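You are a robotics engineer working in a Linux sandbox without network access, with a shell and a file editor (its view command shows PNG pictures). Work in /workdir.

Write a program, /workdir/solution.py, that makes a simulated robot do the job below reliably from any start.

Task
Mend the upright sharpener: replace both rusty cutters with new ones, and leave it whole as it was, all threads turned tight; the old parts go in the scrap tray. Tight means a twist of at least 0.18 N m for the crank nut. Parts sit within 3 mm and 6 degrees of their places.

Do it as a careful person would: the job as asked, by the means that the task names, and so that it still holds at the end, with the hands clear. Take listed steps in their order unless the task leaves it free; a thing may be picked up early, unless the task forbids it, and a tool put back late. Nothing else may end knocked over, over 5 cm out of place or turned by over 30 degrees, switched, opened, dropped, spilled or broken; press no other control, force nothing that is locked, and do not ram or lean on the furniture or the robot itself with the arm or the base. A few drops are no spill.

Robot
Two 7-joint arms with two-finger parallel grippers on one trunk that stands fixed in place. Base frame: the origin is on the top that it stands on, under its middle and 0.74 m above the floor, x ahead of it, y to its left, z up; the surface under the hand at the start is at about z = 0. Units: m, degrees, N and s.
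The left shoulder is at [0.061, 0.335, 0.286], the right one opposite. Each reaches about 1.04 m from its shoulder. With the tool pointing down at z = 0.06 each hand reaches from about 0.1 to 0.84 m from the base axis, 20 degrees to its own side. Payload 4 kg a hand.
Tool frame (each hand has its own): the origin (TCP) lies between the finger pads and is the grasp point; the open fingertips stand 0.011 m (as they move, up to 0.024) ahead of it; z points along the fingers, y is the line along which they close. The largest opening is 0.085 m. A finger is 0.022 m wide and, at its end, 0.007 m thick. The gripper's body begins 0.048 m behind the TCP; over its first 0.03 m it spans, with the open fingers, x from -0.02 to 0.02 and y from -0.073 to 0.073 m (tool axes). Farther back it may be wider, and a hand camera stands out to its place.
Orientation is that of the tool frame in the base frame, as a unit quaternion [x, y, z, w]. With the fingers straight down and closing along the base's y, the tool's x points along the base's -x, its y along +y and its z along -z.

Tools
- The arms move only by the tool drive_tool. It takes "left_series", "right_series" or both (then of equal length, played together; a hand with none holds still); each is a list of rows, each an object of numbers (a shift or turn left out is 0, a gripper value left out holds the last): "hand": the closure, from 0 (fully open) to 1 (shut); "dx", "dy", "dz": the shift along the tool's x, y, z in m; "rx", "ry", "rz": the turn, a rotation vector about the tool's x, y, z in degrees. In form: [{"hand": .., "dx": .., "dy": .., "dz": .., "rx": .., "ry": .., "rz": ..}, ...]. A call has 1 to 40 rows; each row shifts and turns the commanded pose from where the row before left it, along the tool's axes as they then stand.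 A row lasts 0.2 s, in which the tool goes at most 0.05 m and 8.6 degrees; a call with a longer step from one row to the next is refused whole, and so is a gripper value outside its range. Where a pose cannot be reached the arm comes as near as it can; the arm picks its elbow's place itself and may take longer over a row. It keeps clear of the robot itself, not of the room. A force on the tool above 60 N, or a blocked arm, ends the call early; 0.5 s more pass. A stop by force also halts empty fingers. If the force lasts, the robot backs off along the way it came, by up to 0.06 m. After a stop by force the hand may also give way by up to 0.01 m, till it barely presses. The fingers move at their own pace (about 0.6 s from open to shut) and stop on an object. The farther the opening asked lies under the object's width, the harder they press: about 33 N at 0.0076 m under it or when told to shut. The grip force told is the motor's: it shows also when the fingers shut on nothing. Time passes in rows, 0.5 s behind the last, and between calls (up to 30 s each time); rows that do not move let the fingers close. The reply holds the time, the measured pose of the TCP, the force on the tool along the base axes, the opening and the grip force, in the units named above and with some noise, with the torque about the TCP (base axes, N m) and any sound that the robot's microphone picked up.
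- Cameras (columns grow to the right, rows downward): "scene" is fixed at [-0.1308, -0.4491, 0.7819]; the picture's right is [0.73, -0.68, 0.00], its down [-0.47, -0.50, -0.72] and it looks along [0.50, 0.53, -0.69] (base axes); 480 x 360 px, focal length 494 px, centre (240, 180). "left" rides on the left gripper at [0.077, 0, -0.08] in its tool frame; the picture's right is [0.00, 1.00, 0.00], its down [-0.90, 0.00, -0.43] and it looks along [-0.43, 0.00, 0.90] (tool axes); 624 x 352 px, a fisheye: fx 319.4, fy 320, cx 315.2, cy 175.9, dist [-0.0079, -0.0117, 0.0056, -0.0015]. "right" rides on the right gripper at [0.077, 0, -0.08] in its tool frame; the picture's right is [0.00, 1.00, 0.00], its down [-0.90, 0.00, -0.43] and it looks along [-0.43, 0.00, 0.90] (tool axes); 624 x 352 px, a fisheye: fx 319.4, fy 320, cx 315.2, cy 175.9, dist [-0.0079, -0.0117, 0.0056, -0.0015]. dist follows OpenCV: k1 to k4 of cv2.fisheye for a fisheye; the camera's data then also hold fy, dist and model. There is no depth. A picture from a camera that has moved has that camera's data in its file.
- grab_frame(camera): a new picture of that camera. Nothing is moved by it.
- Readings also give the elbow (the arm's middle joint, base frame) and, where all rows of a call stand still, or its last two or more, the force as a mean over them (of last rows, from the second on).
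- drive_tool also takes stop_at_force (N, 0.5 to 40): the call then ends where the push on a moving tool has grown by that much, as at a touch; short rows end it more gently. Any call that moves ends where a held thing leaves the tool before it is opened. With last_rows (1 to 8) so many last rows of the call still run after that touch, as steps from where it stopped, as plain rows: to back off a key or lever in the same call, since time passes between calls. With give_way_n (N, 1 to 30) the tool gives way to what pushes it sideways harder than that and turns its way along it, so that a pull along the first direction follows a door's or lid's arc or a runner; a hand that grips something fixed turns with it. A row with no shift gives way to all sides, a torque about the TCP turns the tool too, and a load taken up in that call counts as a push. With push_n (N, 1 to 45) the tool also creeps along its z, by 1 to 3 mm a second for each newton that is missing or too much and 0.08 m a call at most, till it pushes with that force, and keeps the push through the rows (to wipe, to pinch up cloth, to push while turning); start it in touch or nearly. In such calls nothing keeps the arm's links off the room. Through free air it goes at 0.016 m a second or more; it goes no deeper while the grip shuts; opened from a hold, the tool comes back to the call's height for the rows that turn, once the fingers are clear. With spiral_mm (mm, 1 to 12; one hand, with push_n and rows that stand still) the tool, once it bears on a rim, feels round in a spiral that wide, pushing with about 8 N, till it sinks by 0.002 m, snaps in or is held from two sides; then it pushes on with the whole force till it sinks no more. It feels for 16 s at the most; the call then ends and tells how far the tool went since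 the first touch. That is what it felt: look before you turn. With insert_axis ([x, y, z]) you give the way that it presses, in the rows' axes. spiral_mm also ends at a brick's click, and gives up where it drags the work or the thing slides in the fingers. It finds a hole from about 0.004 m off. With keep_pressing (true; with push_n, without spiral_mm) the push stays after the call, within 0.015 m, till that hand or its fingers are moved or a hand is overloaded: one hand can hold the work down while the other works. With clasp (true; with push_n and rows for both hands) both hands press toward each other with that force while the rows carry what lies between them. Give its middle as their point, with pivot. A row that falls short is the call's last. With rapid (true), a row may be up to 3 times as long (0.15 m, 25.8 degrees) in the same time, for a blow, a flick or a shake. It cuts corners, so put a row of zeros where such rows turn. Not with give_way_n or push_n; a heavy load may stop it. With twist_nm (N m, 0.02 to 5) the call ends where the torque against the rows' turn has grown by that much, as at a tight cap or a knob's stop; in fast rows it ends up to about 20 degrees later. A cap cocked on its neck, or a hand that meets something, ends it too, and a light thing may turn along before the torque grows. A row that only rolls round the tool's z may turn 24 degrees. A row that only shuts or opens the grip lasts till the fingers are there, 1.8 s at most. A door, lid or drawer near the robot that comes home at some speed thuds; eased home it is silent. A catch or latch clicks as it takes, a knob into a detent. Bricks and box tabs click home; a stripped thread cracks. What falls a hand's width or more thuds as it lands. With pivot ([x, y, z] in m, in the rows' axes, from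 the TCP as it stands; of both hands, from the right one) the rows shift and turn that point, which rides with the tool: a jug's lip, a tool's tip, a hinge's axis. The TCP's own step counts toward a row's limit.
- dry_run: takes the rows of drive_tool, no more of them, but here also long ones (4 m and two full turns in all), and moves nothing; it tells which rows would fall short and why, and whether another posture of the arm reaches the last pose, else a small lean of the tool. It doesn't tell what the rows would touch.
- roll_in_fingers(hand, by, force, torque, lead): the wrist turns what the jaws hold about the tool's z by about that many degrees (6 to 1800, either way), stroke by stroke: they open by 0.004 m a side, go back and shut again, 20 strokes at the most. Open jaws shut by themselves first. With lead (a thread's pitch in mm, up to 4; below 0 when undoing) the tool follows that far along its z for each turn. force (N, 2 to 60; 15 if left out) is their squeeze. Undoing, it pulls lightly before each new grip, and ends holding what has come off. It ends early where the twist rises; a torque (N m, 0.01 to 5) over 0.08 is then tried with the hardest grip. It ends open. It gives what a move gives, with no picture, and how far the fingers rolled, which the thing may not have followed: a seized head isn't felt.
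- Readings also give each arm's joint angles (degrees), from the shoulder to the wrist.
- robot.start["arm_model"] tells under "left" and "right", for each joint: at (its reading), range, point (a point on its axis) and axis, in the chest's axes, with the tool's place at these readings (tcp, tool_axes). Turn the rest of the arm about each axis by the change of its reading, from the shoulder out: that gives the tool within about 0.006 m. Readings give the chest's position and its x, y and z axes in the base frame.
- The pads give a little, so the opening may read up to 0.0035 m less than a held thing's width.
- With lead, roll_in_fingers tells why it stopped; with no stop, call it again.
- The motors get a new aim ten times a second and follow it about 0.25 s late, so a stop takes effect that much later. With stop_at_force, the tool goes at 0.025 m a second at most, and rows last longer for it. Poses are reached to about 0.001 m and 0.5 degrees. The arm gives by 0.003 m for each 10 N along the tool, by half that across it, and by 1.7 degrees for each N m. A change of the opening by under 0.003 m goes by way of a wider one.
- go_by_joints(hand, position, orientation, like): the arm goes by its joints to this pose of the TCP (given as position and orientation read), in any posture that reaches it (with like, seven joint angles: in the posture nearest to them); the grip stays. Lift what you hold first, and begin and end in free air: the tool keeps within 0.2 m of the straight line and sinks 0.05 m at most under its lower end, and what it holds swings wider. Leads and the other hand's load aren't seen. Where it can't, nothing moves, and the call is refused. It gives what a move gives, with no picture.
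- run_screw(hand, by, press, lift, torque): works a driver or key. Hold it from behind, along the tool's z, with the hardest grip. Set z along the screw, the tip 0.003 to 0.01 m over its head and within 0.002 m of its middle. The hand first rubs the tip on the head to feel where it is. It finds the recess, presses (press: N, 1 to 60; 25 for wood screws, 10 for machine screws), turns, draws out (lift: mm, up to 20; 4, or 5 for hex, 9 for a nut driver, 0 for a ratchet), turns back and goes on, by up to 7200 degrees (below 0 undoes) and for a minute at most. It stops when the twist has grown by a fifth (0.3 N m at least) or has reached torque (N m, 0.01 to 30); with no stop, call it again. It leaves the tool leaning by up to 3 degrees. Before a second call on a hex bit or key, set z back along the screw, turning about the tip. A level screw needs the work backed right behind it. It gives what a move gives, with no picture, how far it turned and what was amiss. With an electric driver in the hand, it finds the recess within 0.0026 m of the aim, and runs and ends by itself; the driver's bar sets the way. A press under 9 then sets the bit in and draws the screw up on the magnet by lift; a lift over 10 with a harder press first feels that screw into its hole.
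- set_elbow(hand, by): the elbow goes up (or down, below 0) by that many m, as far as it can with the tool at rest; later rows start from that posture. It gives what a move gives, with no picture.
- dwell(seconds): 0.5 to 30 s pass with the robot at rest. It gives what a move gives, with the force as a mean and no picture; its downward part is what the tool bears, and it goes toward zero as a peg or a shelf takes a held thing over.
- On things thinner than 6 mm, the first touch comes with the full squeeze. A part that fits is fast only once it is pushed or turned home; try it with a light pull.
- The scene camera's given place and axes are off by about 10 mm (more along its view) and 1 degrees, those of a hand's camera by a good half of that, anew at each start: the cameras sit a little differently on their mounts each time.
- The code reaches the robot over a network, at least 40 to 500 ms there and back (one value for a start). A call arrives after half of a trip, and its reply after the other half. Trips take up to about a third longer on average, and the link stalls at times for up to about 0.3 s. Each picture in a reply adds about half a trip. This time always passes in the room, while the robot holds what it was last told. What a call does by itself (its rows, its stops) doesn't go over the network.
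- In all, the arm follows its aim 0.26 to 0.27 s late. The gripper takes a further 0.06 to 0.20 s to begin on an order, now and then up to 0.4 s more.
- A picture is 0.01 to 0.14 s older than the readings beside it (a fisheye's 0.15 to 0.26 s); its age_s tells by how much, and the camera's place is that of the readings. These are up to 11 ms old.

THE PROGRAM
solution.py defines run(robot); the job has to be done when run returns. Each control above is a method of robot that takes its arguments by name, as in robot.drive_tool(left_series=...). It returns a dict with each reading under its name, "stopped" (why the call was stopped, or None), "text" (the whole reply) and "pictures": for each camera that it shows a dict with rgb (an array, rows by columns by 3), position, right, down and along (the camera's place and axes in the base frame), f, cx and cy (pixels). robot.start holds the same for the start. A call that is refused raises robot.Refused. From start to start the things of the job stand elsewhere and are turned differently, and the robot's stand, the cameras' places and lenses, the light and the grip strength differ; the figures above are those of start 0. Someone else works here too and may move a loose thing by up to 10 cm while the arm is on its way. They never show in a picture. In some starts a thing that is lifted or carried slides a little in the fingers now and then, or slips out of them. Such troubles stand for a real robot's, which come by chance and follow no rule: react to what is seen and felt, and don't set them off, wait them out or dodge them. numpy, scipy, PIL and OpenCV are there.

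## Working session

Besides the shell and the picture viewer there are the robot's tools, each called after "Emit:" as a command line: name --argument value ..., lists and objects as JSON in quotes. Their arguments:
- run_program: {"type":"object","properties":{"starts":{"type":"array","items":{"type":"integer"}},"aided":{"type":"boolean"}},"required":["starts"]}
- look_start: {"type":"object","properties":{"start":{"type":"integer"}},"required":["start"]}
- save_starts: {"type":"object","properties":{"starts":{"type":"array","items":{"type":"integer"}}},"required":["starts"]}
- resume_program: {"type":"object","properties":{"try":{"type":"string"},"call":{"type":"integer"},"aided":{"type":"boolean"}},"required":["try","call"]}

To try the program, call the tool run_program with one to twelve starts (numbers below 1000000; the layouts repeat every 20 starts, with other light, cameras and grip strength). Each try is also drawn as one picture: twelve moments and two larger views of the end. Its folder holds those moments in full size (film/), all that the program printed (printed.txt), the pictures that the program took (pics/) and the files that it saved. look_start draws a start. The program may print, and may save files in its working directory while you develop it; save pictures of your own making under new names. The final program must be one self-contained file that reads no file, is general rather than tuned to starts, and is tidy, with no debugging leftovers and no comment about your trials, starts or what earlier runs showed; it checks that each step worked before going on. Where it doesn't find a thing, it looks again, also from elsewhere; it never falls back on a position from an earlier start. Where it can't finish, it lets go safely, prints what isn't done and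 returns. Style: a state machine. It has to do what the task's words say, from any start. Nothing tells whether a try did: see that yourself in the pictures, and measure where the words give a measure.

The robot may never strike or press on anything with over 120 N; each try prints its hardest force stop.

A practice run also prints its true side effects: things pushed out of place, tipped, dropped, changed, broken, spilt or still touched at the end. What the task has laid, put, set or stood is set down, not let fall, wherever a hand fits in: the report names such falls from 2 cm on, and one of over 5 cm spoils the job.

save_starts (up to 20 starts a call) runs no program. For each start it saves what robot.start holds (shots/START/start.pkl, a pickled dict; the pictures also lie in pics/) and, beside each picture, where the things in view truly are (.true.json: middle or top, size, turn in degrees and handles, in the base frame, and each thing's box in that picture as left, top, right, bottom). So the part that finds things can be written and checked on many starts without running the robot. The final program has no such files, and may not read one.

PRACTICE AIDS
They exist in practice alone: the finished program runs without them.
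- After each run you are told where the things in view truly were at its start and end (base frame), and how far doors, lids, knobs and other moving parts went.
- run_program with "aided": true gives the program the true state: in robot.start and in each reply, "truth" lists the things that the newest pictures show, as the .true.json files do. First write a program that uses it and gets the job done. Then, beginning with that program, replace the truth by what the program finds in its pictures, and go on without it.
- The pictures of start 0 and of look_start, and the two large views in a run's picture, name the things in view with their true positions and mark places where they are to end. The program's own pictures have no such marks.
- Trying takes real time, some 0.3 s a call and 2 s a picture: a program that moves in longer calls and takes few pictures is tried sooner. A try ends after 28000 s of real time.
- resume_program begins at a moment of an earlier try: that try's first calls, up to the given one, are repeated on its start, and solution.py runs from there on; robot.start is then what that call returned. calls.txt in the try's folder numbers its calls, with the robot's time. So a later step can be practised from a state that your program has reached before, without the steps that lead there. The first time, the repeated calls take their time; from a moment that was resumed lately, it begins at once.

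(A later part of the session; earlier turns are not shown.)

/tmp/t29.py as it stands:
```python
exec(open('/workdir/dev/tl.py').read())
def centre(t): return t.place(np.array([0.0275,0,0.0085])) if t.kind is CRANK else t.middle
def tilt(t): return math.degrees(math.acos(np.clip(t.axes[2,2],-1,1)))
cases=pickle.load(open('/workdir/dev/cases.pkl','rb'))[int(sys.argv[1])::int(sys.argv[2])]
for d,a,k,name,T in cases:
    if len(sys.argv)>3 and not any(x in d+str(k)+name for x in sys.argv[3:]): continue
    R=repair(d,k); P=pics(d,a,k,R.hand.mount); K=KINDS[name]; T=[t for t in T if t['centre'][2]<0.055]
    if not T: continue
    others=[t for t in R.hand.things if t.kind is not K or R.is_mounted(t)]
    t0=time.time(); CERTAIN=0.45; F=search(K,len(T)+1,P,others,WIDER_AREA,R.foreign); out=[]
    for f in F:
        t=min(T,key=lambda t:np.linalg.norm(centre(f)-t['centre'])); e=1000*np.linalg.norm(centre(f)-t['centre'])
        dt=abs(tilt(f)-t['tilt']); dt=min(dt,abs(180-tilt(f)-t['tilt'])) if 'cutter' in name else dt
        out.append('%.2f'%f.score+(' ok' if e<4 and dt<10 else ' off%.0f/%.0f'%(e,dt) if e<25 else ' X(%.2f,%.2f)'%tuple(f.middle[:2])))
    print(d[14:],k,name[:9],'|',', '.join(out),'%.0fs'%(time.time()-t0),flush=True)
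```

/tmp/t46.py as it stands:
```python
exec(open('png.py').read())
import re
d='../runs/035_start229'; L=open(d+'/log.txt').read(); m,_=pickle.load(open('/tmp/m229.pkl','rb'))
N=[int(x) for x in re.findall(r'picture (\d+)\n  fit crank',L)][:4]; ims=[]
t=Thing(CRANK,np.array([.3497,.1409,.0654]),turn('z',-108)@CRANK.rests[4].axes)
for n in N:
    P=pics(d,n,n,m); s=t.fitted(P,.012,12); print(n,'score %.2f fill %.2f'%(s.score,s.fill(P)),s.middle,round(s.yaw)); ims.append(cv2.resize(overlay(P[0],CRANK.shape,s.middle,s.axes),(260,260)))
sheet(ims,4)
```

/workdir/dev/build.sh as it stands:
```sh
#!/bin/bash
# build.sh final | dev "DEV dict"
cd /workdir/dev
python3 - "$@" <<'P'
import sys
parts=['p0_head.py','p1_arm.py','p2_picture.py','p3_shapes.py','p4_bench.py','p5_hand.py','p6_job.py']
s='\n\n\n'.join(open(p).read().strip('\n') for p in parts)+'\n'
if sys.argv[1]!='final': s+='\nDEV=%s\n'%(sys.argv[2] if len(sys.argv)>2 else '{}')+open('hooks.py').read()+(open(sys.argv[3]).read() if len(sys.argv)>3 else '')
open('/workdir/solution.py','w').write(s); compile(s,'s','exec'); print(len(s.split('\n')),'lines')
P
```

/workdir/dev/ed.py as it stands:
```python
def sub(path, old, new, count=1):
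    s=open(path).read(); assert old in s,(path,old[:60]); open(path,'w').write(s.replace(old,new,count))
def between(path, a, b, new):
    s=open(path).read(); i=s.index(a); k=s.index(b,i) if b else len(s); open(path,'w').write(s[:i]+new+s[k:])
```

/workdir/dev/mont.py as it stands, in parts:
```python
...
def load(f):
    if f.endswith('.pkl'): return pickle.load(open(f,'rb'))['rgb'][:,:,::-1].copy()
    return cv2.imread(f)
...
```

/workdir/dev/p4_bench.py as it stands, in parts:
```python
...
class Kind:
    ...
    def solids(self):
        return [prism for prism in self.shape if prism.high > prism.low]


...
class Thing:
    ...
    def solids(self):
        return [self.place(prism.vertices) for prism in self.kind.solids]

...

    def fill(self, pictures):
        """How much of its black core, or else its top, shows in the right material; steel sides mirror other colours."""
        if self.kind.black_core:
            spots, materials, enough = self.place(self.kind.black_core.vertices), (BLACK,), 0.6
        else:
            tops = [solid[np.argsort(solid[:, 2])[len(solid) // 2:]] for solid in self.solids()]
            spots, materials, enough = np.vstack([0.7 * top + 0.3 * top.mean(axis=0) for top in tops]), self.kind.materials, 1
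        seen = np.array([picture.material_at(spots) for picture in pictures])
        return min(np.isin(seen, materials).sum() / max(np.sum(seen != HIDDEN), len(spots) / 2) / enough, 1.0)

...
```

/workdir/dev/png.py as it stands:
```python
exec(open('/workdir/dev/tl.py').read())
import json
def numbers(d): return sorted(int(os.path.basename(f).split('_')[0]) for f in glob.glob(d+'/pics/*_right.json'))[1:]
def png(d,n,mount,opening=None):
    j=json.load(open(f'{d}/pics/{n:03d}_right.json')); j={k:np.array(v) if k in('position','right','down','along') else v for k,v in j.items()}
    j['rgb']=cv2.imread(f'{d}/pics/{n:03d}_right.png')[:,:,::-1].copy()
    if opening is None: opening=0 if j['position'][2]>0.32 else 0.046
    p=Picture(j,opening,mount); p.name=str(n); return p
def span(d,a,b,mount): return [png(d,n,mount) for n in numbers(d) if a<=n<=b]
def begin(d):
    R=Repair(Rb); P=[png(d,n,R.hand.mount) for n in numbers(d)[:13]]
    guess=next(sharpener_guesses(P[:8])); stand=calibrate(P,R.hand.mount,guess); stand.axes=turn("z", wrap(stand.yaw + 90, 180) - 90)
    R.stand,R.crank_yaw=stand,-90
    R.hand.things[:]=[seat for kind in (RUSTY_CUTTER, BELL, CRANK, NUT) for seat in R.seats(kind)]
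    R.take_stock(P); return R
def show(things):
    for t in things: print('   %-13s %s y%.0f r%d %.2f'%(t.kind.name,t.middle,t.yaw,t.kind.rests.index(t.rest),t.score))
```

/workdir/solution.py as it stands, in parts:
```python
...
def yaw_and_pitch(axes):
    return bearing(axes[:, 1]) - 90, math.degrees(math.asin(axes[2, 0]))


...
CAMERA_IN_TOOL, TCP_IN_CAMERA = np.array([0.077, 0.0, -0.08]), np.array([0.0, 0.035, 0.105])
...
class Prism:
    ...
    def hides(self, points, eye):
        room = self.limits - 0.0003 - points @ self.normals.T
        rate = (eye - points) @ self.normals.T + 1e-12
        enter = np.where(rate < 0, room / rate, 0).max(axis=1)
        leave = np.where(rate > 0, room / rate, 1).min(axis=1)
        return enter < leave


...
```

View /tmp/m.png

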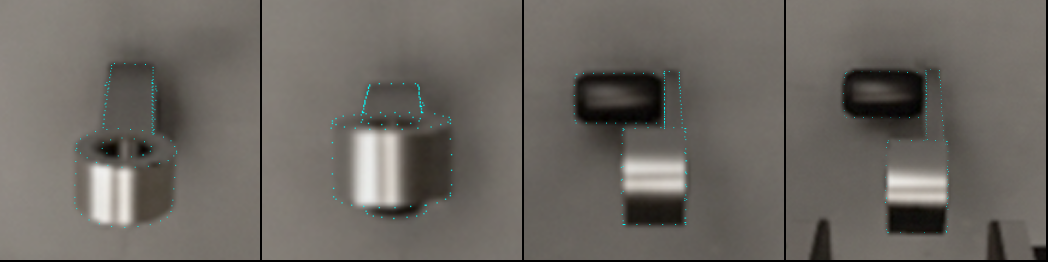

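```bash
cd /workdir/dev; python3 - <<'E'
exec(open('ed.py').read())
sub('p4_bench.py','''    def fill(self, pictures):''','''    def shows_core(self, picture):
        """Whether the camera can see most of its black core, which lies in its last solid, past the others."""
        eye = (picture.position - self.middle) @ self.axes
        return np.any([prism.hides(self.kind.black_core.vertices, eye) for prism in self.kind.solids[:-1]], axis=0).mean() < 0.5

    def fill(self, pictures):''')
sub('p4_bench.py','''        if self.kind.black_core:
''','''        if self.kind.black_core and any(map(self.shows_core, pictures)):
''')
E
python3 /tmp/t46.py; sed -i 's/if len(sys.argv)>3 and not any(x in d+str(k)+name for x in sys.argv\[3:\]): continue/if name!="crank": continue/' /tmp/t29.py; python3 /tmp/t29.py 0 2 & python3 /tmp/t29.py 1 2; wait; ./build.sh final; awk 'length>135' ../solution.py; python3 -m pyflakes ../solution.py 2>&1 | head; diff old/final_1.py ../solution.py
```

```text
19 score 0.40 fill 1.00 [0.3493 0.14   0.0654] -111
33 score 0.33 fill 1.00 [0.3491 0.1403 0.0654] -108
47 score 0.56 fill 1.00 [0.3497 0.1408 0.0654] -108
48 score 0.55 fill 1.00 [0.3502 0.1408 0.0654] -108
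024_start8 87 crank | 0.35 ok, 0.12 X(0.12,-0.18) 48s
021_start11 39 crank | 0.38 ok, 0.17 X(0.37,-0.17) 51s
027_start8 27 crank | 0.52 ok, 0.18 off21/0 47s
021_start18 27 crank | 0.34 ok, 0.16 X(0.13,0.15) 45s
028_start11 44 crank | 0.31 ok, 0.12 X(0.03,0.29) 43s
024_start9 27 crank | 0.31 ok, 0.18 off24/1 44s
029_start16 27 crank | 0.32 ok, 0.12 off8/48 52s
027_start9 27 crank | 0.38 ok, 0.24 X(0.34,-0.19) 57s
029_start8 27 crank | 0.25 ok, 0.13 X(0.07,0.02) 50s
028_start8 27 crank | 0.38 ok, 0.25 X(0.26,-0.29) 48s
1810 lines
python3.13: No module named pyflakes
510a511
>     look_alike: tuple = (0,)    # turns that its footprint does not tell apart
525c526
<     rests: list                 # upright, then on its side, then upside down
---
>     rests: list                 # upright, then on its side, then any other way
561c562,564
<            Hold((58, 0, 4), 15, CROSSWISE + NEARLY_CROSSWISE)], 360, (90, 180, 15), Hold((27, 0, 6), 77))],
---
>            Hold((58, 0, 4), 15, CROSSWISE + NEARLY_CROSSWISE)], 360, (90, 180, 15), Hold((27, 0, 6), 77)),
>      Rest([Hold((0, 0, 0), 23, IN_LINE), Hold((0, 0, 0), 14.5, CROSSWISE)],
>           360, (0, 90, 0), Hold((0, 0, 8.7), 23), (-20, 0, 20))],
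568,569c571,572
<           360, (0, 90, 0), Hold((0, 0, 0), 66)),
<      *(Rest([Hold((0, 0, -18), 66, yaws)], 360, (0, tip, 0), Hold((0, 0, -10), 66))
---
>           360, (0, 90, 0), Hold((0, 0, 0), 66), IN_LINE + CROSSWISE),
>      *(Rest([Hold((0, 0, -18), 66, yaws)], 360, (0, tip, 0), Hold((0, 0, -10), 66), IN_LINE + CROSSWISE)
643a647,651
>     def shows_core(self, picture):
>         """Whether the camera can see most of its black core, which lies in its last solid, past the others."""
>         eye = (picture.position - self.middle) @ self.axes
>         return np.any([prism.hides(self.kind.black_core.vertices, eye) for prism in self.kind.solids[:-1]], axis=0).mean() < 0.5
> 
646c654
<         if self.kind.black_core:
---
>         if self.kind.black_core and any(map(self.shows_core, pictures)):
685c693
< CELL, TALLEST = 0.003, 0.27
---
> CELL, TALLEST = 0.003, 0.28
695a704,707
> def cells_near(point, reach):
>     return np.linalg.norm(PLAN - at_height(point, 0), axis=2) < reach
> 
> 
738c750
<         answers[:, np.linalg.norm(PLAN - PLAN[i, k], axis=2) < 2 * model.kind.radius] = 0
---
>         answers[:, cells_near(PLAN[i, k], 2 * model.kind.radius)] = 0
756c768,771
<     """Guessed heights of all that is not one of these things: the wider, the higher. A wall may stand behind the table."""
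---
>     """Guessed heights of all that is not one of these things: the wider, the higher.
> 
>     A very wide thing may be a card that leans back, high right up to its ends. A wall may stand behind the table.
>     """
758,759c773,778
<     inside = CELL * cv2.distanceTransform(cv2.morphologyEx(covered, cv2.MORPH_CLOSE, disc(6)), cv2.DIST_L2, 5)
<     heights = covered * np.minimum(0.03 + 2 * inside, TALLEST)
---
>     closed = cv2.morphologyEx(covered, cv2.MORPH_CLOSE, disc(6))
>     inside = CELL * cv2.distanceTransform(closed, cv2.DIST_L2, 5)
>     card = closed * widened(inside > 0.09, 0.14)
>     run = np.cumsum(card, axis=0, dtype=np.float32)
>     behind_front = CELL * cv2.dilate(run - np.maximum.accumulate(run * (card == 0)), np.ones((1, 17)))
>     heights = covered * np.minimum(0.03 + 2 * np.maximum(inside, card * behind_front), TALLEST)
781c800
<             likely = likely_cells(views, kind.materials, floor + depth * (1.7 if model.upright else 1))
---
>             likely = likely_cells(views, kind.materials, floor + (1.7 * depth if model.upright else min(depth, kind.radius)))
783d801
<             look_alike = range(0, rest.period or 1, 90) if kind is BELL else [0]
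785c803
<                  for guess in guesses(model, likely, where, tries) for by in look_alike), where)
---
>                  for guess in guesses(model, likely, where, tries) for by in rest.look_alike), where)
1026c1044
<             heights[np.linalg.norm(PLAN - post, axis=2) < 0.06] = 1.0
---
>             heights[cells_near(post, 0.06)] = 1.0
1413a1432,1434
>                 for thing, before in zip(found, faint):
>                     if thing.rest is before.rest and not thing.rest.period:
>                         thing.axes = before.axes        # a round thing's heading cannot be seen
1425c1446,1447
<         new = (self.hand.clutter > 0) & ~widened(self.foreign, 0.009) & (np.linalg.norm(PLAN - self.stand.middle, axis=2) < 0.4)
---
>         around = cells_near(self.stand.middle, 0.4) & ~cells_near(self.arm.shoulder, 0.17)
>         new = (self.hand.clutter > 0) & ~widened(self.foreign, 0.009) & around
```

Emit:
run_program --starts '[300,301,302,303,304,305,306,307,308,309]'

```text
start 300: the program ran to its end; ended at 923 s after 387 calls; force stops 0; side effects: none; picture: runs/036_start300/film.png
truly, at the start (base frame, m): new cutter middle [0.25, 0.054, 0.021], turned -86.0 degrees; new cutter middle [0.227, -0.038, 0.021], turned 19.0 degrees; bell housing middle [0.33, -0.02, 0.068], turned -90.0 degrees; crank middle [0.33, -0.047, 0.118], turned -90.0 degrees; crank nut middle [0.33, -0.02, 0.123], turned -90.0 degrees; scrap tray top [0.304, -0.144, 0.004], turned -10.0 degrees; leaflet middle [0.591, 0.002, 0.133], turned -92.0 degrees; cutter board middle [0.27, 0.15, 0.012], turned -90.0 degrees; scrap tray middle [0.304, -0.144, 0.015], turned -10.0 degrees; eraser plug middle [0.347, 0.323, 0.019], turned -90.0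 degrees; eraser plug middle [0.389, 0.323, 0.019], turned -90.0 degrees; eraser plug middle [0.305, 0.323, 0.019], turned -90.0 degrees; eraser plug middle [0.263, 0.323, 0.019], turned -90.0 degrees
truly, at the end (base frame, m): new cutter middle [0.33, -0.038, 0.061], turned -163.0 degrees; new cutter middle [0.33, -0.003, 0.061], turned -42.0 degrees; bell housing middle [0.33, -0.02, 0.068], turned -90.0 degrees; crank middle [0.33, -0.047, 0.117], turned -91.0 degrees; crank nut middle [0.33, -0.02, 0.123], turned 69.0 degrees; rusty cutter middle [0.305, -0.168, 0.025], turned -180.0 degrees; rusty cutter middle [0.353, -0.126, 0.025], turned -75.0 degrees; scrap tray top [0.304, -0.144, 0.004], turned -10.0 degrees; scrap tray middle [0.304, -0.144, 0.015], turned -10.0 degrees; leaflet middle [0.589, 0.57, 0.133], turned -90.0 degrees; jumbo pencil middle [0.389, 0.79, 0.077], turned -40.0 degrees; jumbo pencil middle [0.347, 0.79, 0.077], turned -90.0 degrees; jumbo pencil middle [0.305, 0.79, 0.077], turned 10.0 degrees; jumbo pencil middle [0.263, 0.79, 0.077], turned -15.0 degrees; jumbo pencil middle [0.221, 0.79, 0.077], turned -65.0 degrees; ferrule middle [0.389, 0.367, 0.017], turned -90.0 degrees
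The sharpener is mended.

start 301: the program ran to its end; ended at 1218 s after 486 calls; force stops 0; side effects: none; picture: runs/036_start301/film.png
truly, at the start (base frame, m): new cutter middle [0.352, -0.139, 0.021], turned 73.0 degrees; new cutter middle [0.345, 0.172, 0.009], turned 86.0 degrees; bell housing middle [0.33, -0.02, 0.068], turned -90.0 degrees; crank middle [0.33, -0.047, 0.118], turned -90.0 degrees; crank nut middle [0.33, -0.02, 0.123], turned -90.0 degrees; scrap tray top [0.27, -0.265, 0.004], turned -90.0 degrees; leaflet middle [0.555, -0.055, 0.133], turned -95.0 degrees; scrap tray middle [0.27, -0.265, 0.015], turned -90.0 degrees; cutter board middle [0.393, 0.173, 0.012], turned -80.0 degrees; eraser plug middle [0.347, 0.323, 0.019], turned -90.0 degrees; eraser plug middle [0.389, 0.323, 0.019], turned -90.0 degrees; eraser plug middle [0.305, 0.323, 0.019], turned -90.0 degrees; eraser plug middle [0.263, 0.323, 0.019], turned -90.0 degrees; eraser plug middle [0.221, 0.323, 0.019], turned -90.0 degrees; tip board middle [0.305, 0.345, 0.006], turned -90.0 degrees
truly, at the end (base frame, m): new cutter middle [0.33, -0.038, 0.061], turned 28.0 degrees; new cutter middle [0.33, -0.003, 0.061], turned 143.0 degrees; bell housing middle [0.33, -0.02, 0.068], turned -88.0 degrees; crank middle [0.33, -0.047, 0.117], turned -91.0 degrees; crank nut middle [0.33, -0.02, 0.123], turned -13.0 degrees; rusty cutter middle [0.295, -0.237, 0.025], turned -180.0 degrees; rusty cutter middle [0.295, -0.302, 0.025], turned -45.0 degrees; scrap tray top [0.27, -0.265, 0.004], turned -90.0 degrees; scrap tray middle [0.27, -0.265, 0.015], turned -90.0 degrees; leaflet middle [0.589, 0.57, 0.133], turned -90.0 degrees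; leaflet middle [0.555, -0.055, 0.133], turned -95.0 degrees; jumbo pencil middle [0.389, 0.79, 0.077], turned -40.0 degrees; jumbo pencil middle [0.347, 0.79, 0.077], turned -90.0 degrees; jumbo pencil middle [0.305, 0.79, 0.077], turned 10.0 degrees; jumbo pencil middle [0.263, 0.79, 0.077], turned -15.0 degrees; jumbo pencil middle [0.221, 0.79, 0.077], turned -65.0 degrees
Trouble while taking off the crank nut: the crank nut slipped from the fingers
The sharpener is mended.

start 302: the program ran to its end; ended at 1272 s after 511 calls; force stops 0; side effects: none; picture: runs/036_start302/film.png
truly, at the start (base frame, m): new cutter middle [0.183, 0.246, 0.021], turned 118.0 degrees; new cutter middle [0.354, -0.048, 0.009], turned 4.0 degrees; bell housing middle [0.33, 0.03, 0.068], turned -90.0 degrees; crank middle [0.33, 0.003, 0.118], turned -90.0 degrees; crank nut middle [0.33, 0.03, 0.123], turned -90.0 degrees; scrap tray top [0.27, -0.215, 0.004], turned -90.0 degrees; leaflet middle [0.578, 0.084, 0.133], turned -79.0 degrees; scrap tray middle [0.27, -0.215, 0.015], turned -90.0 degrees; cutter board middle [0.27, 0.2, 0.012], turned -90.0 degrees; eraser plug middle [0.389, 0.373, 0.019], turned -90.0 degrees; eraser plug middle [0.347, 0.373, 0.019], turned -90.0 degrees; eraser plug middle [0.305, 0.373, 0.019], turned -90.0 degrees; ferrule middle [0.389, 0.417, 0.017], turned -90.0 degrees; eraser plug middle [0.263, 0.373, 0.019], turned -90.0 degrees; ferrule middle [0.347, 0.417, 0.017], turned -90.0 degrees; tip board middle [0.305, 0.395, 0.006], turned -90.0 degrees
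truly, at the end (base frame, m): new cutter middle [0.33, 0.012, 0.061], turned 121.0 degrees; new cutter middle [0.33, 0.047, 0.061], turned 2.0 degrees; bell housing middle [0.33, 0.03, 0.068], turned -90.0 degrees; crank middle [0.33, 0.003, 0.117], turned -91.0 degrees; crank nut middle [0.33, 0.03, 0.123], turned 61.0 degrees; rusty cutter middle [0.294, -0.25, 0.025], turned -180.0 degrees; rusty cutter middle [0.295, -0.18, 0.025], turned -45.0 degrees; scrap tray top [0.27, -0.215, 0.004], turned -90.0 degrees; scrap tray middle [0.27, -0.215, 0.015], turned -90.0 degrees; leaflet middle [0.589, 0.62, 0.133], turned -90.0 degrees; ferrule middle [0.389, 0.417, 0.017], turned -90.0 degrees; ferrule middle [0.347, 0.417, 0.017], turned -90.0 degrees; jumbo pencil middle [0.389, 0.84, 0.077], turned -40.0 degrees; jumbo pencil middle [0.347, 0.84, 0.077], turned -90.0 degrees; ferrule middle [0.305, 0.417, 0.017], turned -90.0 degrees; jumbo pencil middle [0.305, 0.84, 0.077], turned 10.0 degrees
Trouble while fitting the new cutters: the new cutter is not seen where it was
The sharpener is mended.

start 303: the program ran to its end; ended at 1097 s after 471 calls; force stops 0; side effects: none; picture: runs/036_start303/film.png
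truly, at the start (base frame, m): new cutter middle [0.306, 0.215, 0.021], turned -146.0 degrees; new cutter middle [0.236, 0.189, 0.021], turned -109.0 degrees; bell housing middle [0.33, -0.07, 0.068], turned -90.0 degrees; crank middle [0.33, -0.097, 0.118], turned -90.0 degrees; crank nut middle [0.33, -0.07, 0.123], turned -90.0 degrees; scrap tray top [0.27, -0.315, 0.004], turned -90.0 degrees; scrap tray middle [0.27, -0.315, 0.015], turned -90.0 degrees; leaflet middle [0.606, -0.006, 0.133], turned -90.0 degrees; cutter board middle [0.27, 0.1, 0.012], turned -90.0 degrees; eraser plug middle [0.389, 0.273, 0.019], turned -90.0 degrees; eraser plug middle [0.347, 0.273, 0.019], turned -90.0 degrees; eraser plug middle [0.305, 0.273, 0.019], turned -90.0 degrees; eraser plug middle [0.263, 0.273, 0.019], turned -90.0 degrees; ferrule middle [0.389, 0.317, 0.017], turned -90.0 degrees; ferrule middle [0.347, 0.317, 0.017], turned -90.0 degrees; eraser plug middle [0.221, 0.273, 0.019], turned -90.0 degrees
truly, at the end (base frame, m): new cutter middle [0.33, -0.053, 0.061], turned 18.0 degrees; new cutter middle [0.33, -0.087, 0.061], turned -154.0 degrees; bell housing middle [0.33, -0.07, 0.068], turned -90.0 degrees; crank middle [0.329, -0.097, 0.117], turned -92.0 degrees; crank nut middle [0.33, -0.07, 0.123], turned 36.0 degrees; rusty cutter middle [0.263, -0.295, 0.025], turned 180.0 degrees; rusty cutter middle [0.294, -0.36, 0.025], turned -60.0 degrees; scrap tray top [0.27, -0.315, 0.004], turned -90.0 degrees; scrap tray middle [0.27, -0.315, 0.015], turned -90.0 degrees; jumbo pencil middle [0.389, 0.74, 0.077], turned -40.0 degrees; jumbo pencil middle [0.347, 0.74, 0.077], turned -90.0 degrees; leaflet middle [0.589, 0.52, 0.133], turned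 -90.0 degrees; jumbo pencil middle [0.305, 0.74, 0.077], turned 10.0 degrees; jumbo pencil middle [0.263, 0.74, 0.077], turned -15.0 degrees; jumbo pencil middle [0.221, 0.74, 0.077], turned -65.0 degrees; jumbo pencil block middle [0.305, 0.74, 0.016], turned -90.0 degrees
Trouble while fitting and tightening the crank nut: the crank nut is not seen where it was
The sharpener is mended.

start 304: the program ran to its end; ended at 885 s after 395 calls; force stops 0; side effects: none; picture: runs/036_start304/film.png
truly, at the start (base frame, m): new cutter middle [0.231, 0.256, 0.021], turned 174.0 degrees; new cutter middle [0.203, -0.006, 0.021], turned 166.0 degrees; bell housing middle [0.33, -0.02, 0.068], turned -90.0 degrees; crank middle [0.33, -0.047, 0.118], turned -90.0 degrees; crank nut middle [0.33, -0.02, 0.123], turned -90.0 degrees; scrap tray top [0.27, -0.265, 0.004], turned -90.0 degrees; leaflet middle [0.533, -0.112, 0.133], turned -74.0 degrees; cutter board middle [0.27, 0.15, 0.012], turned -90.0 degrees; scrap tray middle [0.27, -0.265, 0.015], turned -90.0 degrees; eraser plug middle [0.347, 0.323, 0.019], turned -90.0 degrees; eraser plug middle [0.305, 0.323, 0.019], turned -90.0 degrees; eraser plug middle [0.389, 0.323, 0.019], turned -90.0 degrees; eraser plug middle [0.263, 0.323, 0.019], turned -90.0 degrees; eraser plug middle [0.221, 0.323, 0.019], turned -90.0 degrees; ferrule middle [0.347, 0.367, 0.017], turned -90.0 degrees; tip board middle [0.305, 0.345, 0.006], turned -90.0 degrees
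truly, at the end (base frame, m): new cutter middle [0.33, -0.003, 0.061], turned -37.0 degrees; new cutter middle [0.33, -0.038, 0.061], turned 90.0 degrees; bell housing middle [0.33, -0.02, 0.068], turned -90.0 degrees; crank middle [0.33, -0.047, 0.117], turned -90.0 degrees; crank nut middle [0.33, -0.02, 0.123], turned 63.0 degrees; rusty cutter middle [0.254, -0.246, 0.025], turned 180.0 degrees; rusty cutter middle [0.293, -0.302, 0.025], turned -30.0 degrees; scrap tray top [0.27, -0.265, 0.004], turned -90.0 degrees; scrap tray middle [0.27, -0.265, 0.015], turned -90.0 degrees; leaflet middle [0.533, -0.112, 0.133], turned -74.0 degrees; leaflet middle [0.589, 0.57, 0.133], turned -90.0 degrees; jumbo pencil middle [0.389, 0.79, 0.077], turned -40.0 degrees; jumbo pencil middle [0.347, 0.79, 0.077], turned -90.0 degrees; jumbo pencil middle [0.305, 0.79, 0.077], turned 10.0 degrees; jumbo pencil middle [0.263, 0.79, 0.077], turned -15.0 degrees; jumbo pencil middle [0.221, 0.79, 0.077], turned -65.0 degrees
The sharpener is mended.

start 305: the program ran to its end; ended at 1153 s after 507 calls; force stops 0; side effects: none; picture: runs/036_start305/film.png
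truly, at the start (base frame, m): new cutter middle [0.178, 0.077, 0.021], turned 135.0 degrees; new cutter middle [0.323, 0.163, 0.021], turned -49.0 degrees; bell housing middle [0.28, 0.03, 0.068], turned -90.0 degrees; crank middle [0.28, 0.003, 0.118], turned -90.0 degrees; crank nut middle [0.28, 0.03, 0.123], turned -90.0 degrees; scrap tray top [0.22, -0.215, 0.004], turned -90.0 degrees; leaflet middle [0.544, 0.087, 0.133], turned -83.0 degrees; eraser plug middle [0.339, 0.373, 0.019], turned -90.0 degrees; eraser plug middle [0.297, 0.373, 0.019], turned -90.0 degrees; ferrule middle [0.339, 0.417, 0.017], turned -90.0 degrees; eraser plug middle [0.255, 0.373, 0.019], turned -90.0 degrees; cutter board middle [0.22, 0.2, 0.012], turned -90.0 degrees; ferrule middle [0.297, 0.417, 0.017], turned -90.0 degrees; eraser plug middle [0.213, 0.373, 0.019], turned -90.0 degrees; tip board middle [0.255, 0.395, 0.006], turned -90.0 degrees; ferrule middle [0.255, 0.417, 0.017], turned -90.0 degrees
truly, at the end (base frame, m): new cutter middle [0.28, 0.048, 0.061], turned 143.0 degrees; new cutter middle [0.28, 0.012, 0.061], turned -117.0 degrees; bell housing middle [0.28, 0.03, 0.068], turned -85.0 degrees; crank middle [0.28, 0.003, 0.117], turned -89.0 degrees; crank nut middle [0.28, 0.03, 0.123], turned 63.0 degrees; rusty cutter middle [0.244, -0.251, 0.025], turned -135.0 degrees; rusty cutter middle [0.229, -0.18, 0.025], turned 0.0 degrees; scrap tray top [0.22, -0.215, 0.004], turned -90.0 degrees; scrap tray middle [0.22, -0.215, 0.015], turned -90.0 degrees; leaflet middle [0.539, 0.62, 0.133], turned -90.0 degrees; ferrule middle [0.339, 0.417, 0.017], turned -90.0 degrees; jumbo pencil middle [0.339, 0.84, 0.077], turned -40.0 degrees; ferrule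 middle [0.297, 0.417, 0.017], turned -90.0 degrees; jumbo pencil middle [0.297, 0.84, 0.077], turned -90.0 degrees; eraser plug middle [0.339, 0.373, 0.019], turned -90.0 degrees; ferrule middle [0.255, 0.417, 0.017], turned -90.0 degrees
Trouble while fitting the new cutters: the new cutter slipped from the fingers
The sharpener is mended.

start 306: the program ran to its end; ended at 910 s after 393 calls; force stops 0; side effects: none; picture: runs/036_start306/film.png
truly, at the start (base frame, m): new cutter middle [0.251, 0.194, 0.021], turned 47.0 degrees; new cutter middle [0.175, 0.082, 0.021], turned 33.0 degrees; bell housing middle [0.28, -0.02, 0.068], turned -90.0 degrees; crank middle [0.28, -0.047, 0.118], turned -90.0 degrees; crank nut middle [0.28, -0.02, 0.123], turned -90.0 degrees; scrap tray top [0.22, -0.265, 0.004], turned -90.0 degrees; eraser plug middle [0.339, 0.323, 0.019], turned -90.0 degrees; leaflet middle [0.556, -0.082, 0.133], turned -89.0 degrees; eraser plug middle [0.297, 0.323, 0.019], turned -90.0 degrees; ferrule middle [0.339, 0.367, 0.017], turned -90.0 degrees; eraser plug middle [0.255, 0.323, 0.019], turned -90.0 degrees; cutter board middle [0.217, 0.174, 0.012], turned -59.0 degrees; ferrule middle [0.297, 0.367, 0.017], turned -90.0 degrees; tip board middle [0.255, 0.345, 0.006], turned -90.0 degrees; ferrule middle [0.255, 0.367, 0.017], turned -90.0 degrees; eraser plug middle [0.213, 0.323, 0.019], turned -90.0 degrees
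truly, at the end (base frame, m): new cutter middle [0.28, -0.002, 0.061], turned -28.0 degrees; new cutter middle [0.28, -0.037, 0.061], turned -43.0 degrees; bell housing middle [0.28, -0.02, 0.068], turned -90.0 degrees; crank middle [0.279, -0.047, 0.117], turned -93.0 degrees; crank nut middle [0.28, -0.02, 0.123], turned 62.0 degrees; rusty cutter middle [0.239, -0.301, 0.025], turned -135.0 degrees; rusty cutter middle [0.245, -0.238, 0.025], turned 1.0 degrees; scrap tray top [0.22, -0.265, 0.004], turned -90.0 degrees; scrap tray middle [0.22, -0.265, 0.015], turned -90.0 degrees; leaflet middle [0.539, 0.57, 0.133], turned -90.0 degrees; leaflet middle [0.556, -0.082, 0.133], turned -89.0 degrees; jumbo pencil middle [0.339, 0.79, 0.077], turned -40.0 degrees; jumbo pencil middle [0.297, 0.79, 0.077], turned -90.0 degrees; jumbo pencil middle [0.255, 0.79, 0.077], turned 10.0 degrees; jumbo pencil middle [0.213, 0.79, 0.077], turned -15.0 degrees; ferrule middle [0.339, 0.367, 0.017], turned -90.0 degrees
The sharpener is mended.

start 307: the program ran to its end; ended at 1019 s after 467 calls; force stops 0; side effects: none; picture: runs/036_start307/film.png
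truly, at the start (base frame, m): new cutter middle [0.162, 0.013, 0.021], turned 47.0 degrees; new cutter middle [0.184, -0.101, 0.021], turned 41.0 degrees; bell housing middle [0.28, -0.07, 0.068], turned -90.0 degrees; crank middle [0.28, -0.097, 0.118], turned -90.0 degrees; crank nut middle [0.28, -0.07, 0.123], turned -90.0 degrees; scrap tray top [0.22, -0.315, 0.004], turned -90.0 degrees; leaflet middle [0.504, -0.107, 0.133], turned -83.0 degrees; scrap tray middle [0.22, -0.315, 0.015], turned -90.0 degrees; eraser plug middle [0.339, 0.273, 0.019], turned -90.0 degrees
truly, at the end (base frame, m): new cutter middle [0.28, -0.053, 0.061], turned 5.0 degrees; new cutter middle [0.28, -0.088, 0.061], turned -51.0 degrees; bell housing middle [0.28, -0.07, 0.068], turned -91.0 degrees; crank middle [0.28, -0.097, 0.117], turned -91.0 degrees; crank nut middle [0.28, -0.07, 0.123], turned -27.0 degrees; rusty cutter middle [0.244, -0.345, 0.025], turned -165.0 degrees; rusty cutter middle [0.243, -0.274, 0.025], turned 15.0 degrees; scrap tray top [0.22, -0.315, 0.004], turned -90.0 degrees; scrap tray middle [0.22, -0.315, 0.015], turned -90.0 degrees; leaflet middle [0.504, -0.107, 0.133], turned -83.0 degrees; leaflet middle [0.539, 0.52, 0.133], turned -90.0 degrees; jumbo pencil block middle [0.255, 0.74, 0.016], turned -90.0 degrees; ferrule middle [0.339, 0.317, 0.017], turned -90.0 degrees; ferrule middle [0.297, 0.317, 0.017], turned -90.0 degrees; cutter board middle [0.22, 0.1, 0.012], turned -90.0 degrees; ferrule middle [0.255, 0.317, 0.017], turned -90.0 degrees
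Trouble while fitting and tightening the crank nut: the crank nut slipped from the fingers
The sharpener is mended.

start 308: the program ran to its end; ended at 866 s after 379 calls; force stops 0; side effects: us bell is still touched; picture: runs/036_start308/film.png
truly, at the start (base frame, m): new cutter middle [0.318, 0.096, 0.021], turned -136.0 degrees; new cutter middle [0.34, -0.273, 0.021], turned 105.0 degrees; bell housing middle [0.33, -0.17, 0.068], turned -90.0 degrees; crank middle [0.33, -0.197, 0.118], turned -90.0 degrees; crank nut middle [0.33, -0.17, 0.123], turned -90.0 degrees; scrap tray top [0.27, -0.415, 0.004], turned -90.0 degrees; leaflet middle [0.512, -0.299, 0.133], turned -92.0 degrees; scrap tray middle [0.27, -0.415, 0.015], turned -90.0 degrees; eraser plug middle [0.389, 0.173, 0.019], turned -90.0 degrees; cutter board middle [0.27, 0.0, 0.012], turned -90.0 degrees; eraser plug middle [0.347, 0.173, 0.019], turned -90.0 degrees; ferrule middle [0.389, 0.217, 0.017], turned -90.0 degrees; eraser plug middle [0.305, 0.173, 0.019], turned -90.0 degrees
truly, at the end (base frame, m): new cutter middle [0.33, -0.188, 0.061], turned -16.0 degrees; new cutter middle [0.33, -0.152, 0.061], turned 59.0 degrees; bell housing middle [0.149, -0.294, 0.19], turned -54.0 degrees; crank middle [0.456, -0.014, 0.016], turned -89.0 degrees; crank nut middle [0.38, -0.038, 0.008], turned 119.0 degrees; rusty cutter middle [0.246, -0.452, 0.025], turned 179.0 degrees; rusty cutter middle [0.293, -0.461, 0.025], turned -90.0 degrees; scrap tray top [0.27, -0.415, 0.004], turned -90.0 degrees; scrap tray middle [0.27, -0.415, 0.015], turned -90.0 degrees; jumbo pencil middle [0.389, 0.64, 0.077], turned -40.0 degrees; jumbo pencil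 middle [0.221, 0.64, 0.077], turned -65.0 degrees; jumbo pencil block middle [0.305, 0.64, 0.016], turned -90.0 degrees; leaflet middle [0.589, 0.42, 0.133], turned -90.0 degrees; cutter board middle [0.27, 0.0, 0.012], turned -90.0 degrees; leaflet middle [0.512, -0.299, 0.133], turned -92.0 degrees
Trouble while taking off the crank nut: the crank nut slipped from the fingers
Trouble while fitting the bell housing: the bell housing slipped from the fingers
Trouble while fitting the bell housing: the hand did not get through (out of reach)
Trouble while looking again: the hand did not get through (out of reach)
Trouble while looking again: the hand did not get through (out of reach)
Trouble while looking again: the hand did not get through (out of reach)
Trouble while looking again: the hand did not get through (out of reach)
Trouble while looking again: the hand did not get through (out of reach)
Trouble while looking again: the hand did not get through (out of reach)
Trouble while looking again: the hand did not get through (out of reach)
Trouble while looking again: the hand did not get through (out of reach)
The hand is not clear: the hand did not get through (out of reach)
Not done: fitting the bell housing; fitting the crank; fitting and tightening the crank nut; the last check

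start 309: the program ran to its end; ended at 1003 s after 436 calls; force stops 0; side effects: none; picture: runs/036_start309/film.png
truly, at the start (base frame, m): new cutter middle [0.18, -0.097, 0.021], turned 76.0 degrees; new cutter middle [0.173, 0.006, 0.009], turned 3.0 degrees; bell housing middle [0.28, -0.07, 0.068], turned -90.0 degrees; crank middle [0.28, -0.097, 0.118], turned -90.0 degrees; crank nut middle [0.28, -0.07, 0.123], turned -90.0 degrees; scrap tray top [0.22, -0.315, 0.004], turned -90.0 degrees; leaflet middle [0.475, -0.164, 0.133], turned -84.0 degrees; scrap tray middle [0.22, -0.315, 0.015], turned -90.0 degrees
truly, at the end (base frame, m): new cutter middle [0.28, -0.087, 0.061], turned -15.0 degrees; new cutter middle [0.28, -0.052, 0.061], turned 35.0 degrees; bell housing middle [0.28, -0.07, 0.068], turned -90.0 degrees; crank middle [0.281, -0.097, 0.117], turned -89.0 degrees; crank nut middle [0.28, -0.07, 0.123], turned 63.0 degrees; rusty cutter middle [0.246, -0.36, 0.025], turned 180.0 degrees; rusty cutter middle [0.244, -0.273, 0.025], turned 15.0 degrees; scrap tray top [0.22, -0.315, 0.004], turned -90.0 degrees; leaflet middle [0.475, -0.164, 0.133], turned -84.0 degrees; scrap tray middle [0.22, -0.315, 0.015], turned -90.0 degrees; leaflet middle [0.539, 0.52, 0.133], turned -90.0 degrees; ferrule middle [0.339, 0.317, 0.017], turned -90.0 degrees; ferrule middle [0.297, 0.317, 0.017], turned -90.0 degrees; ferrule middle [0.255, 0.317, 0.017], turned -90.0 degrees
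The sharpener is mended.
```

View /workdir/runs/036_start308/film.png

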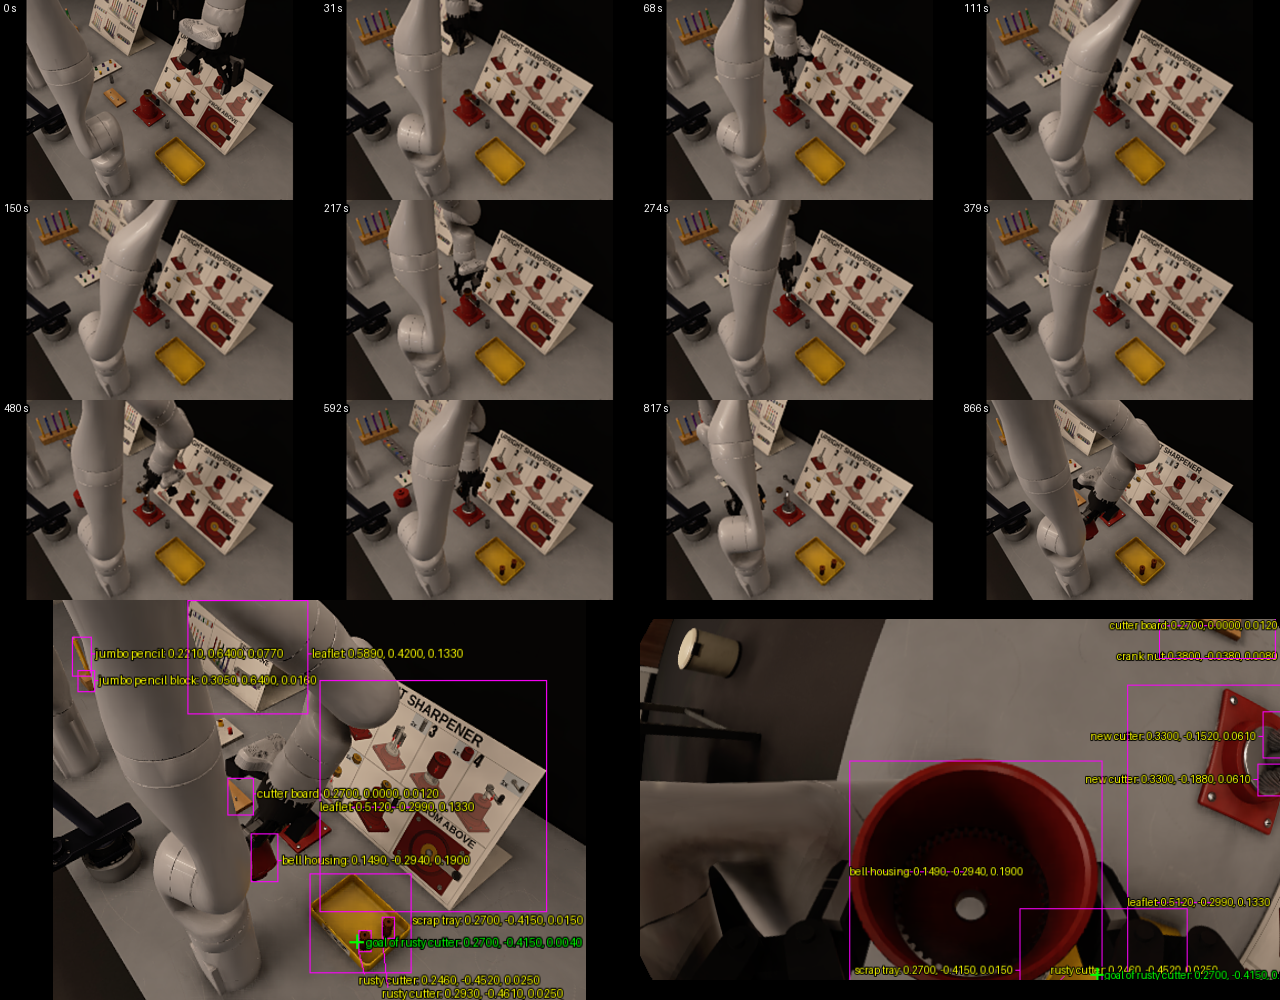

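```bash
cd /workdir/dev; cp ../solution.py old/final_2.py; mkdir -p old/src_final_2; cp p?_*.py old/src_final_2/; python3 - <<'E'
exec(open('png.py').read())
d='../runs/036_start308'
for n in numbers(d)[-30:]:
    j=json.load(open(f'{d}/pics/{n:03d}_right.json')); A=np.array([j['right'],j['down'],j['along']]).T@np.array([[0,1,0],[-.9,0,-.43],[-.43,0,.9]]); A=Rotation.from_matrix(A).as_matrix()
    print(n,np.array(j['position'])-A@CAMERA_IN_TOOL,np.round(yaw_and_pitch(A)))
E
tail -60 ../runs/036_start308/calls.txt | awk '{printf "%s:%s%s ", $1,$2,substr($4,1,2)}'; cat oor.py kin.py
```

```text
271 [0.3172 0.0976 0.1714] [-225.    0.]
275 [0.3157 0.0961 0.0897] [-225.    0.]
291 [ 0.3391 -0.2733  0.1704] [-45.   0.]
294 [ 0.3399 -0.2729  0.0898] [-45.   0.]
309 [ 0.3291 -0.1692  0.1765] [-40.  -0.]
312 [ 0.3298 -0.1693  0.1763] [-120.   -0.]
315 [ 0.3298 -0.1693  0.1759] [-199.   -0.]
318 [ 0.3296 -0.1694  0.1762] [80.  0.]
321 [ 0.3651 -0.2102  0.1738] [-50.  15.]
325 [0.1551 0.0692 0.1634] [-89.  -0.]
328 [0.1559 0.0705 0.103 ] [-89.  -0.]
340 [ 0.4244 -0.4107  0.2796] [-50.   0.]
343 [ 0.4218 -0.3286  0.2803] [-170.   -0.]
347 [ 0.3811 -0.1095  0.2591] [-180.   -0.]
350 [0.3622 0.1311 0.2584] [-180.   -0.]
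353 [0.2704 0.1605 0.2573] [-140.   -0.]
356 [0.2821 0.0893 0.2475] [-0. 15.]
359 [ 0.3201 -0.0987  0.2477] [-10.  15.]
362 [ 0.3417 -0.3104  0.2373] [-60.  20.]
365 [ 0.3294 -0.1703  0.1745] [-40.   0.]
368 [ 0.329  -0.1699  0.1741] [-120.   -0.]
372 [ 0.3291 -0.1697  0.1738] [-200.    0.]
375 [ 0.3284 -0.17    0.1738] [80.  0.]
378 [ 0.364  -0.2106  0.1714] [-50.  15.]
382 [0.0582 0.0705 0.1732] [-141.  -22.]
388 [0.0511 0.0738 0.1646] [-135.  -22.]
391 [0.0518 0.0746 0.098 ] [-143.  -22.]
403 [ 0.1786 -0.1417  0.0985] [-89. -22.]
407 [ 0.1798 -0.143   0.1651] [-95. -22.]
410 [ 0.1799 -0.1403  0.0986] [-94. -22.]
320:722.6gr 321:726.0dr 322:727.0dr 323:727.3gr 324:730.6dr 325:731.6dr 326:731.9gr 327:735.4dr 328:736.4dr 329:736.6gr 330:744.0dr 331:744.9dr 332:745.2gr 333:755.5dr 334:761.5dr 335:762.5dr 336:762.7gr 337:765.8dr 338:773.9go 339:785.0dr 340:785.9dr 341:786.2gr 342:789.8dr 343:790.9dr 344:791.1gr 345:793.8dr 346:795.8dr 347:797.3dr 348:801.0dr 349:804.7dr 350:811.1dr 351:813.0dr 352:814.3dr 353:816.7dr 354:817.7dr 355:817.9gr 356:821.0dr 357:822.2dr 358:823.1dr 359:823.4gr 360:827.0dr 361:828.0dr 362:828.2gr 363:830.9dr 364:837.6dr 365:843.1dr 366:845.0dr 367:846.6dr 368:850.3dr 369:851.8dr 370:854.2dr 371:857.8dr 372:858.8dr 373:859.8dr 374:860.7dr 375:861.7dr 376:862.6dr 377:863.6dr 378:864.6dr 379:865.6dr import sys,re
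from tr import calls
d=sys.argv[1]; L=open('/workdir/runs/%s/log.txt'%d).read().split('\n'); C={c[0]:c for c in calls(d)}
idx=[i for i,l in enumerate(L) if 'out of reach' in l and '#' in L[i-1]][:int(sys.argv[2])]; back=int(sys.argv[3])
for i in idx:
    rows=[l for l in L[:i] if re.match(r'  #\d+ \[',l) and ' 1r  [' not in l][-back:]
    for l in rows:
        n=int(l.split()[0][1:]); print(re.sub(r' F \[[^]]*\] Tz \S+ w \S+','',l)[:260],'E',[round(x,2) for x in C[n][3]['right_elbow']])
    print('--',[l for l in L[i:i+3]][0][:60])
exec(open('base.py').read())
S=np.array([0.061,-0.335,0.286])
def unit(v): return v/np.linalg.norm(v)
def joints(p,R,sw=0):
    W=np.array(p)-0.3096*R[:,2]; d=np.linalg.norm(W-S); u=(W-S)/d
    a=(0.421**2-0.314**2+d*d)/(2*d); h2=0.421**2-a*a
    if h2<0: return None
    up=unit(np.array([0,0,1.])-u[2]*u); side=np.cross(up,u)
    E=S+a*u+math.sqrt(h2)*(up*math.cos(math.radians(sw))+side*math.sin(math.radians(sw)))
    f=(W-E)/0.314; g=(E-S)/0.421
    j4=math.degrees(math.acos(f@g)); j6=math.degrees(math.acos(f@R[:,2])); j7=-math.degrees(math.atan2(f@R[:,1],f@R[:,0]))
    lean=math.degrees(math.asin(g[:2]@unit(u[:2])))
    return np.round([lean,j4,j6,j7]),np.round(E,3)
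if __name__=='__main__':
    print(joints([0.3286,-0.0366,0.1695],ori(90)),'true 22.1,107.4,50.9,-143.4 [0.1862,-0.2371,0.6745]')
    CAM=np.array([0.077,0,-0.08])
    for cam,yaw,pitch in [((0.30,-0.25,0.32),-40,20),((0.33,-0.13,0.34),-75,5),((0.27,-0.05,0.35),-10,15),((0.23,0.10,0.35),0,15),((0.28,0.22,0.34),-30,15)]:
        R=ori(yaw,pitch); p=cam-R@CAM; print(np.round(p,3),joints(p,R))
    for p in [(0.28,-0.12,0.17),(0.33,-0.17,0.17),(0.28,-0.12,0.09),(0.18,-0.097,0.05),(0.18,-0.097,0.17),(0.309,0.266,0.05),(0.309,0.266,0.17)]: print(p,joints(p,ori(-90)))
```

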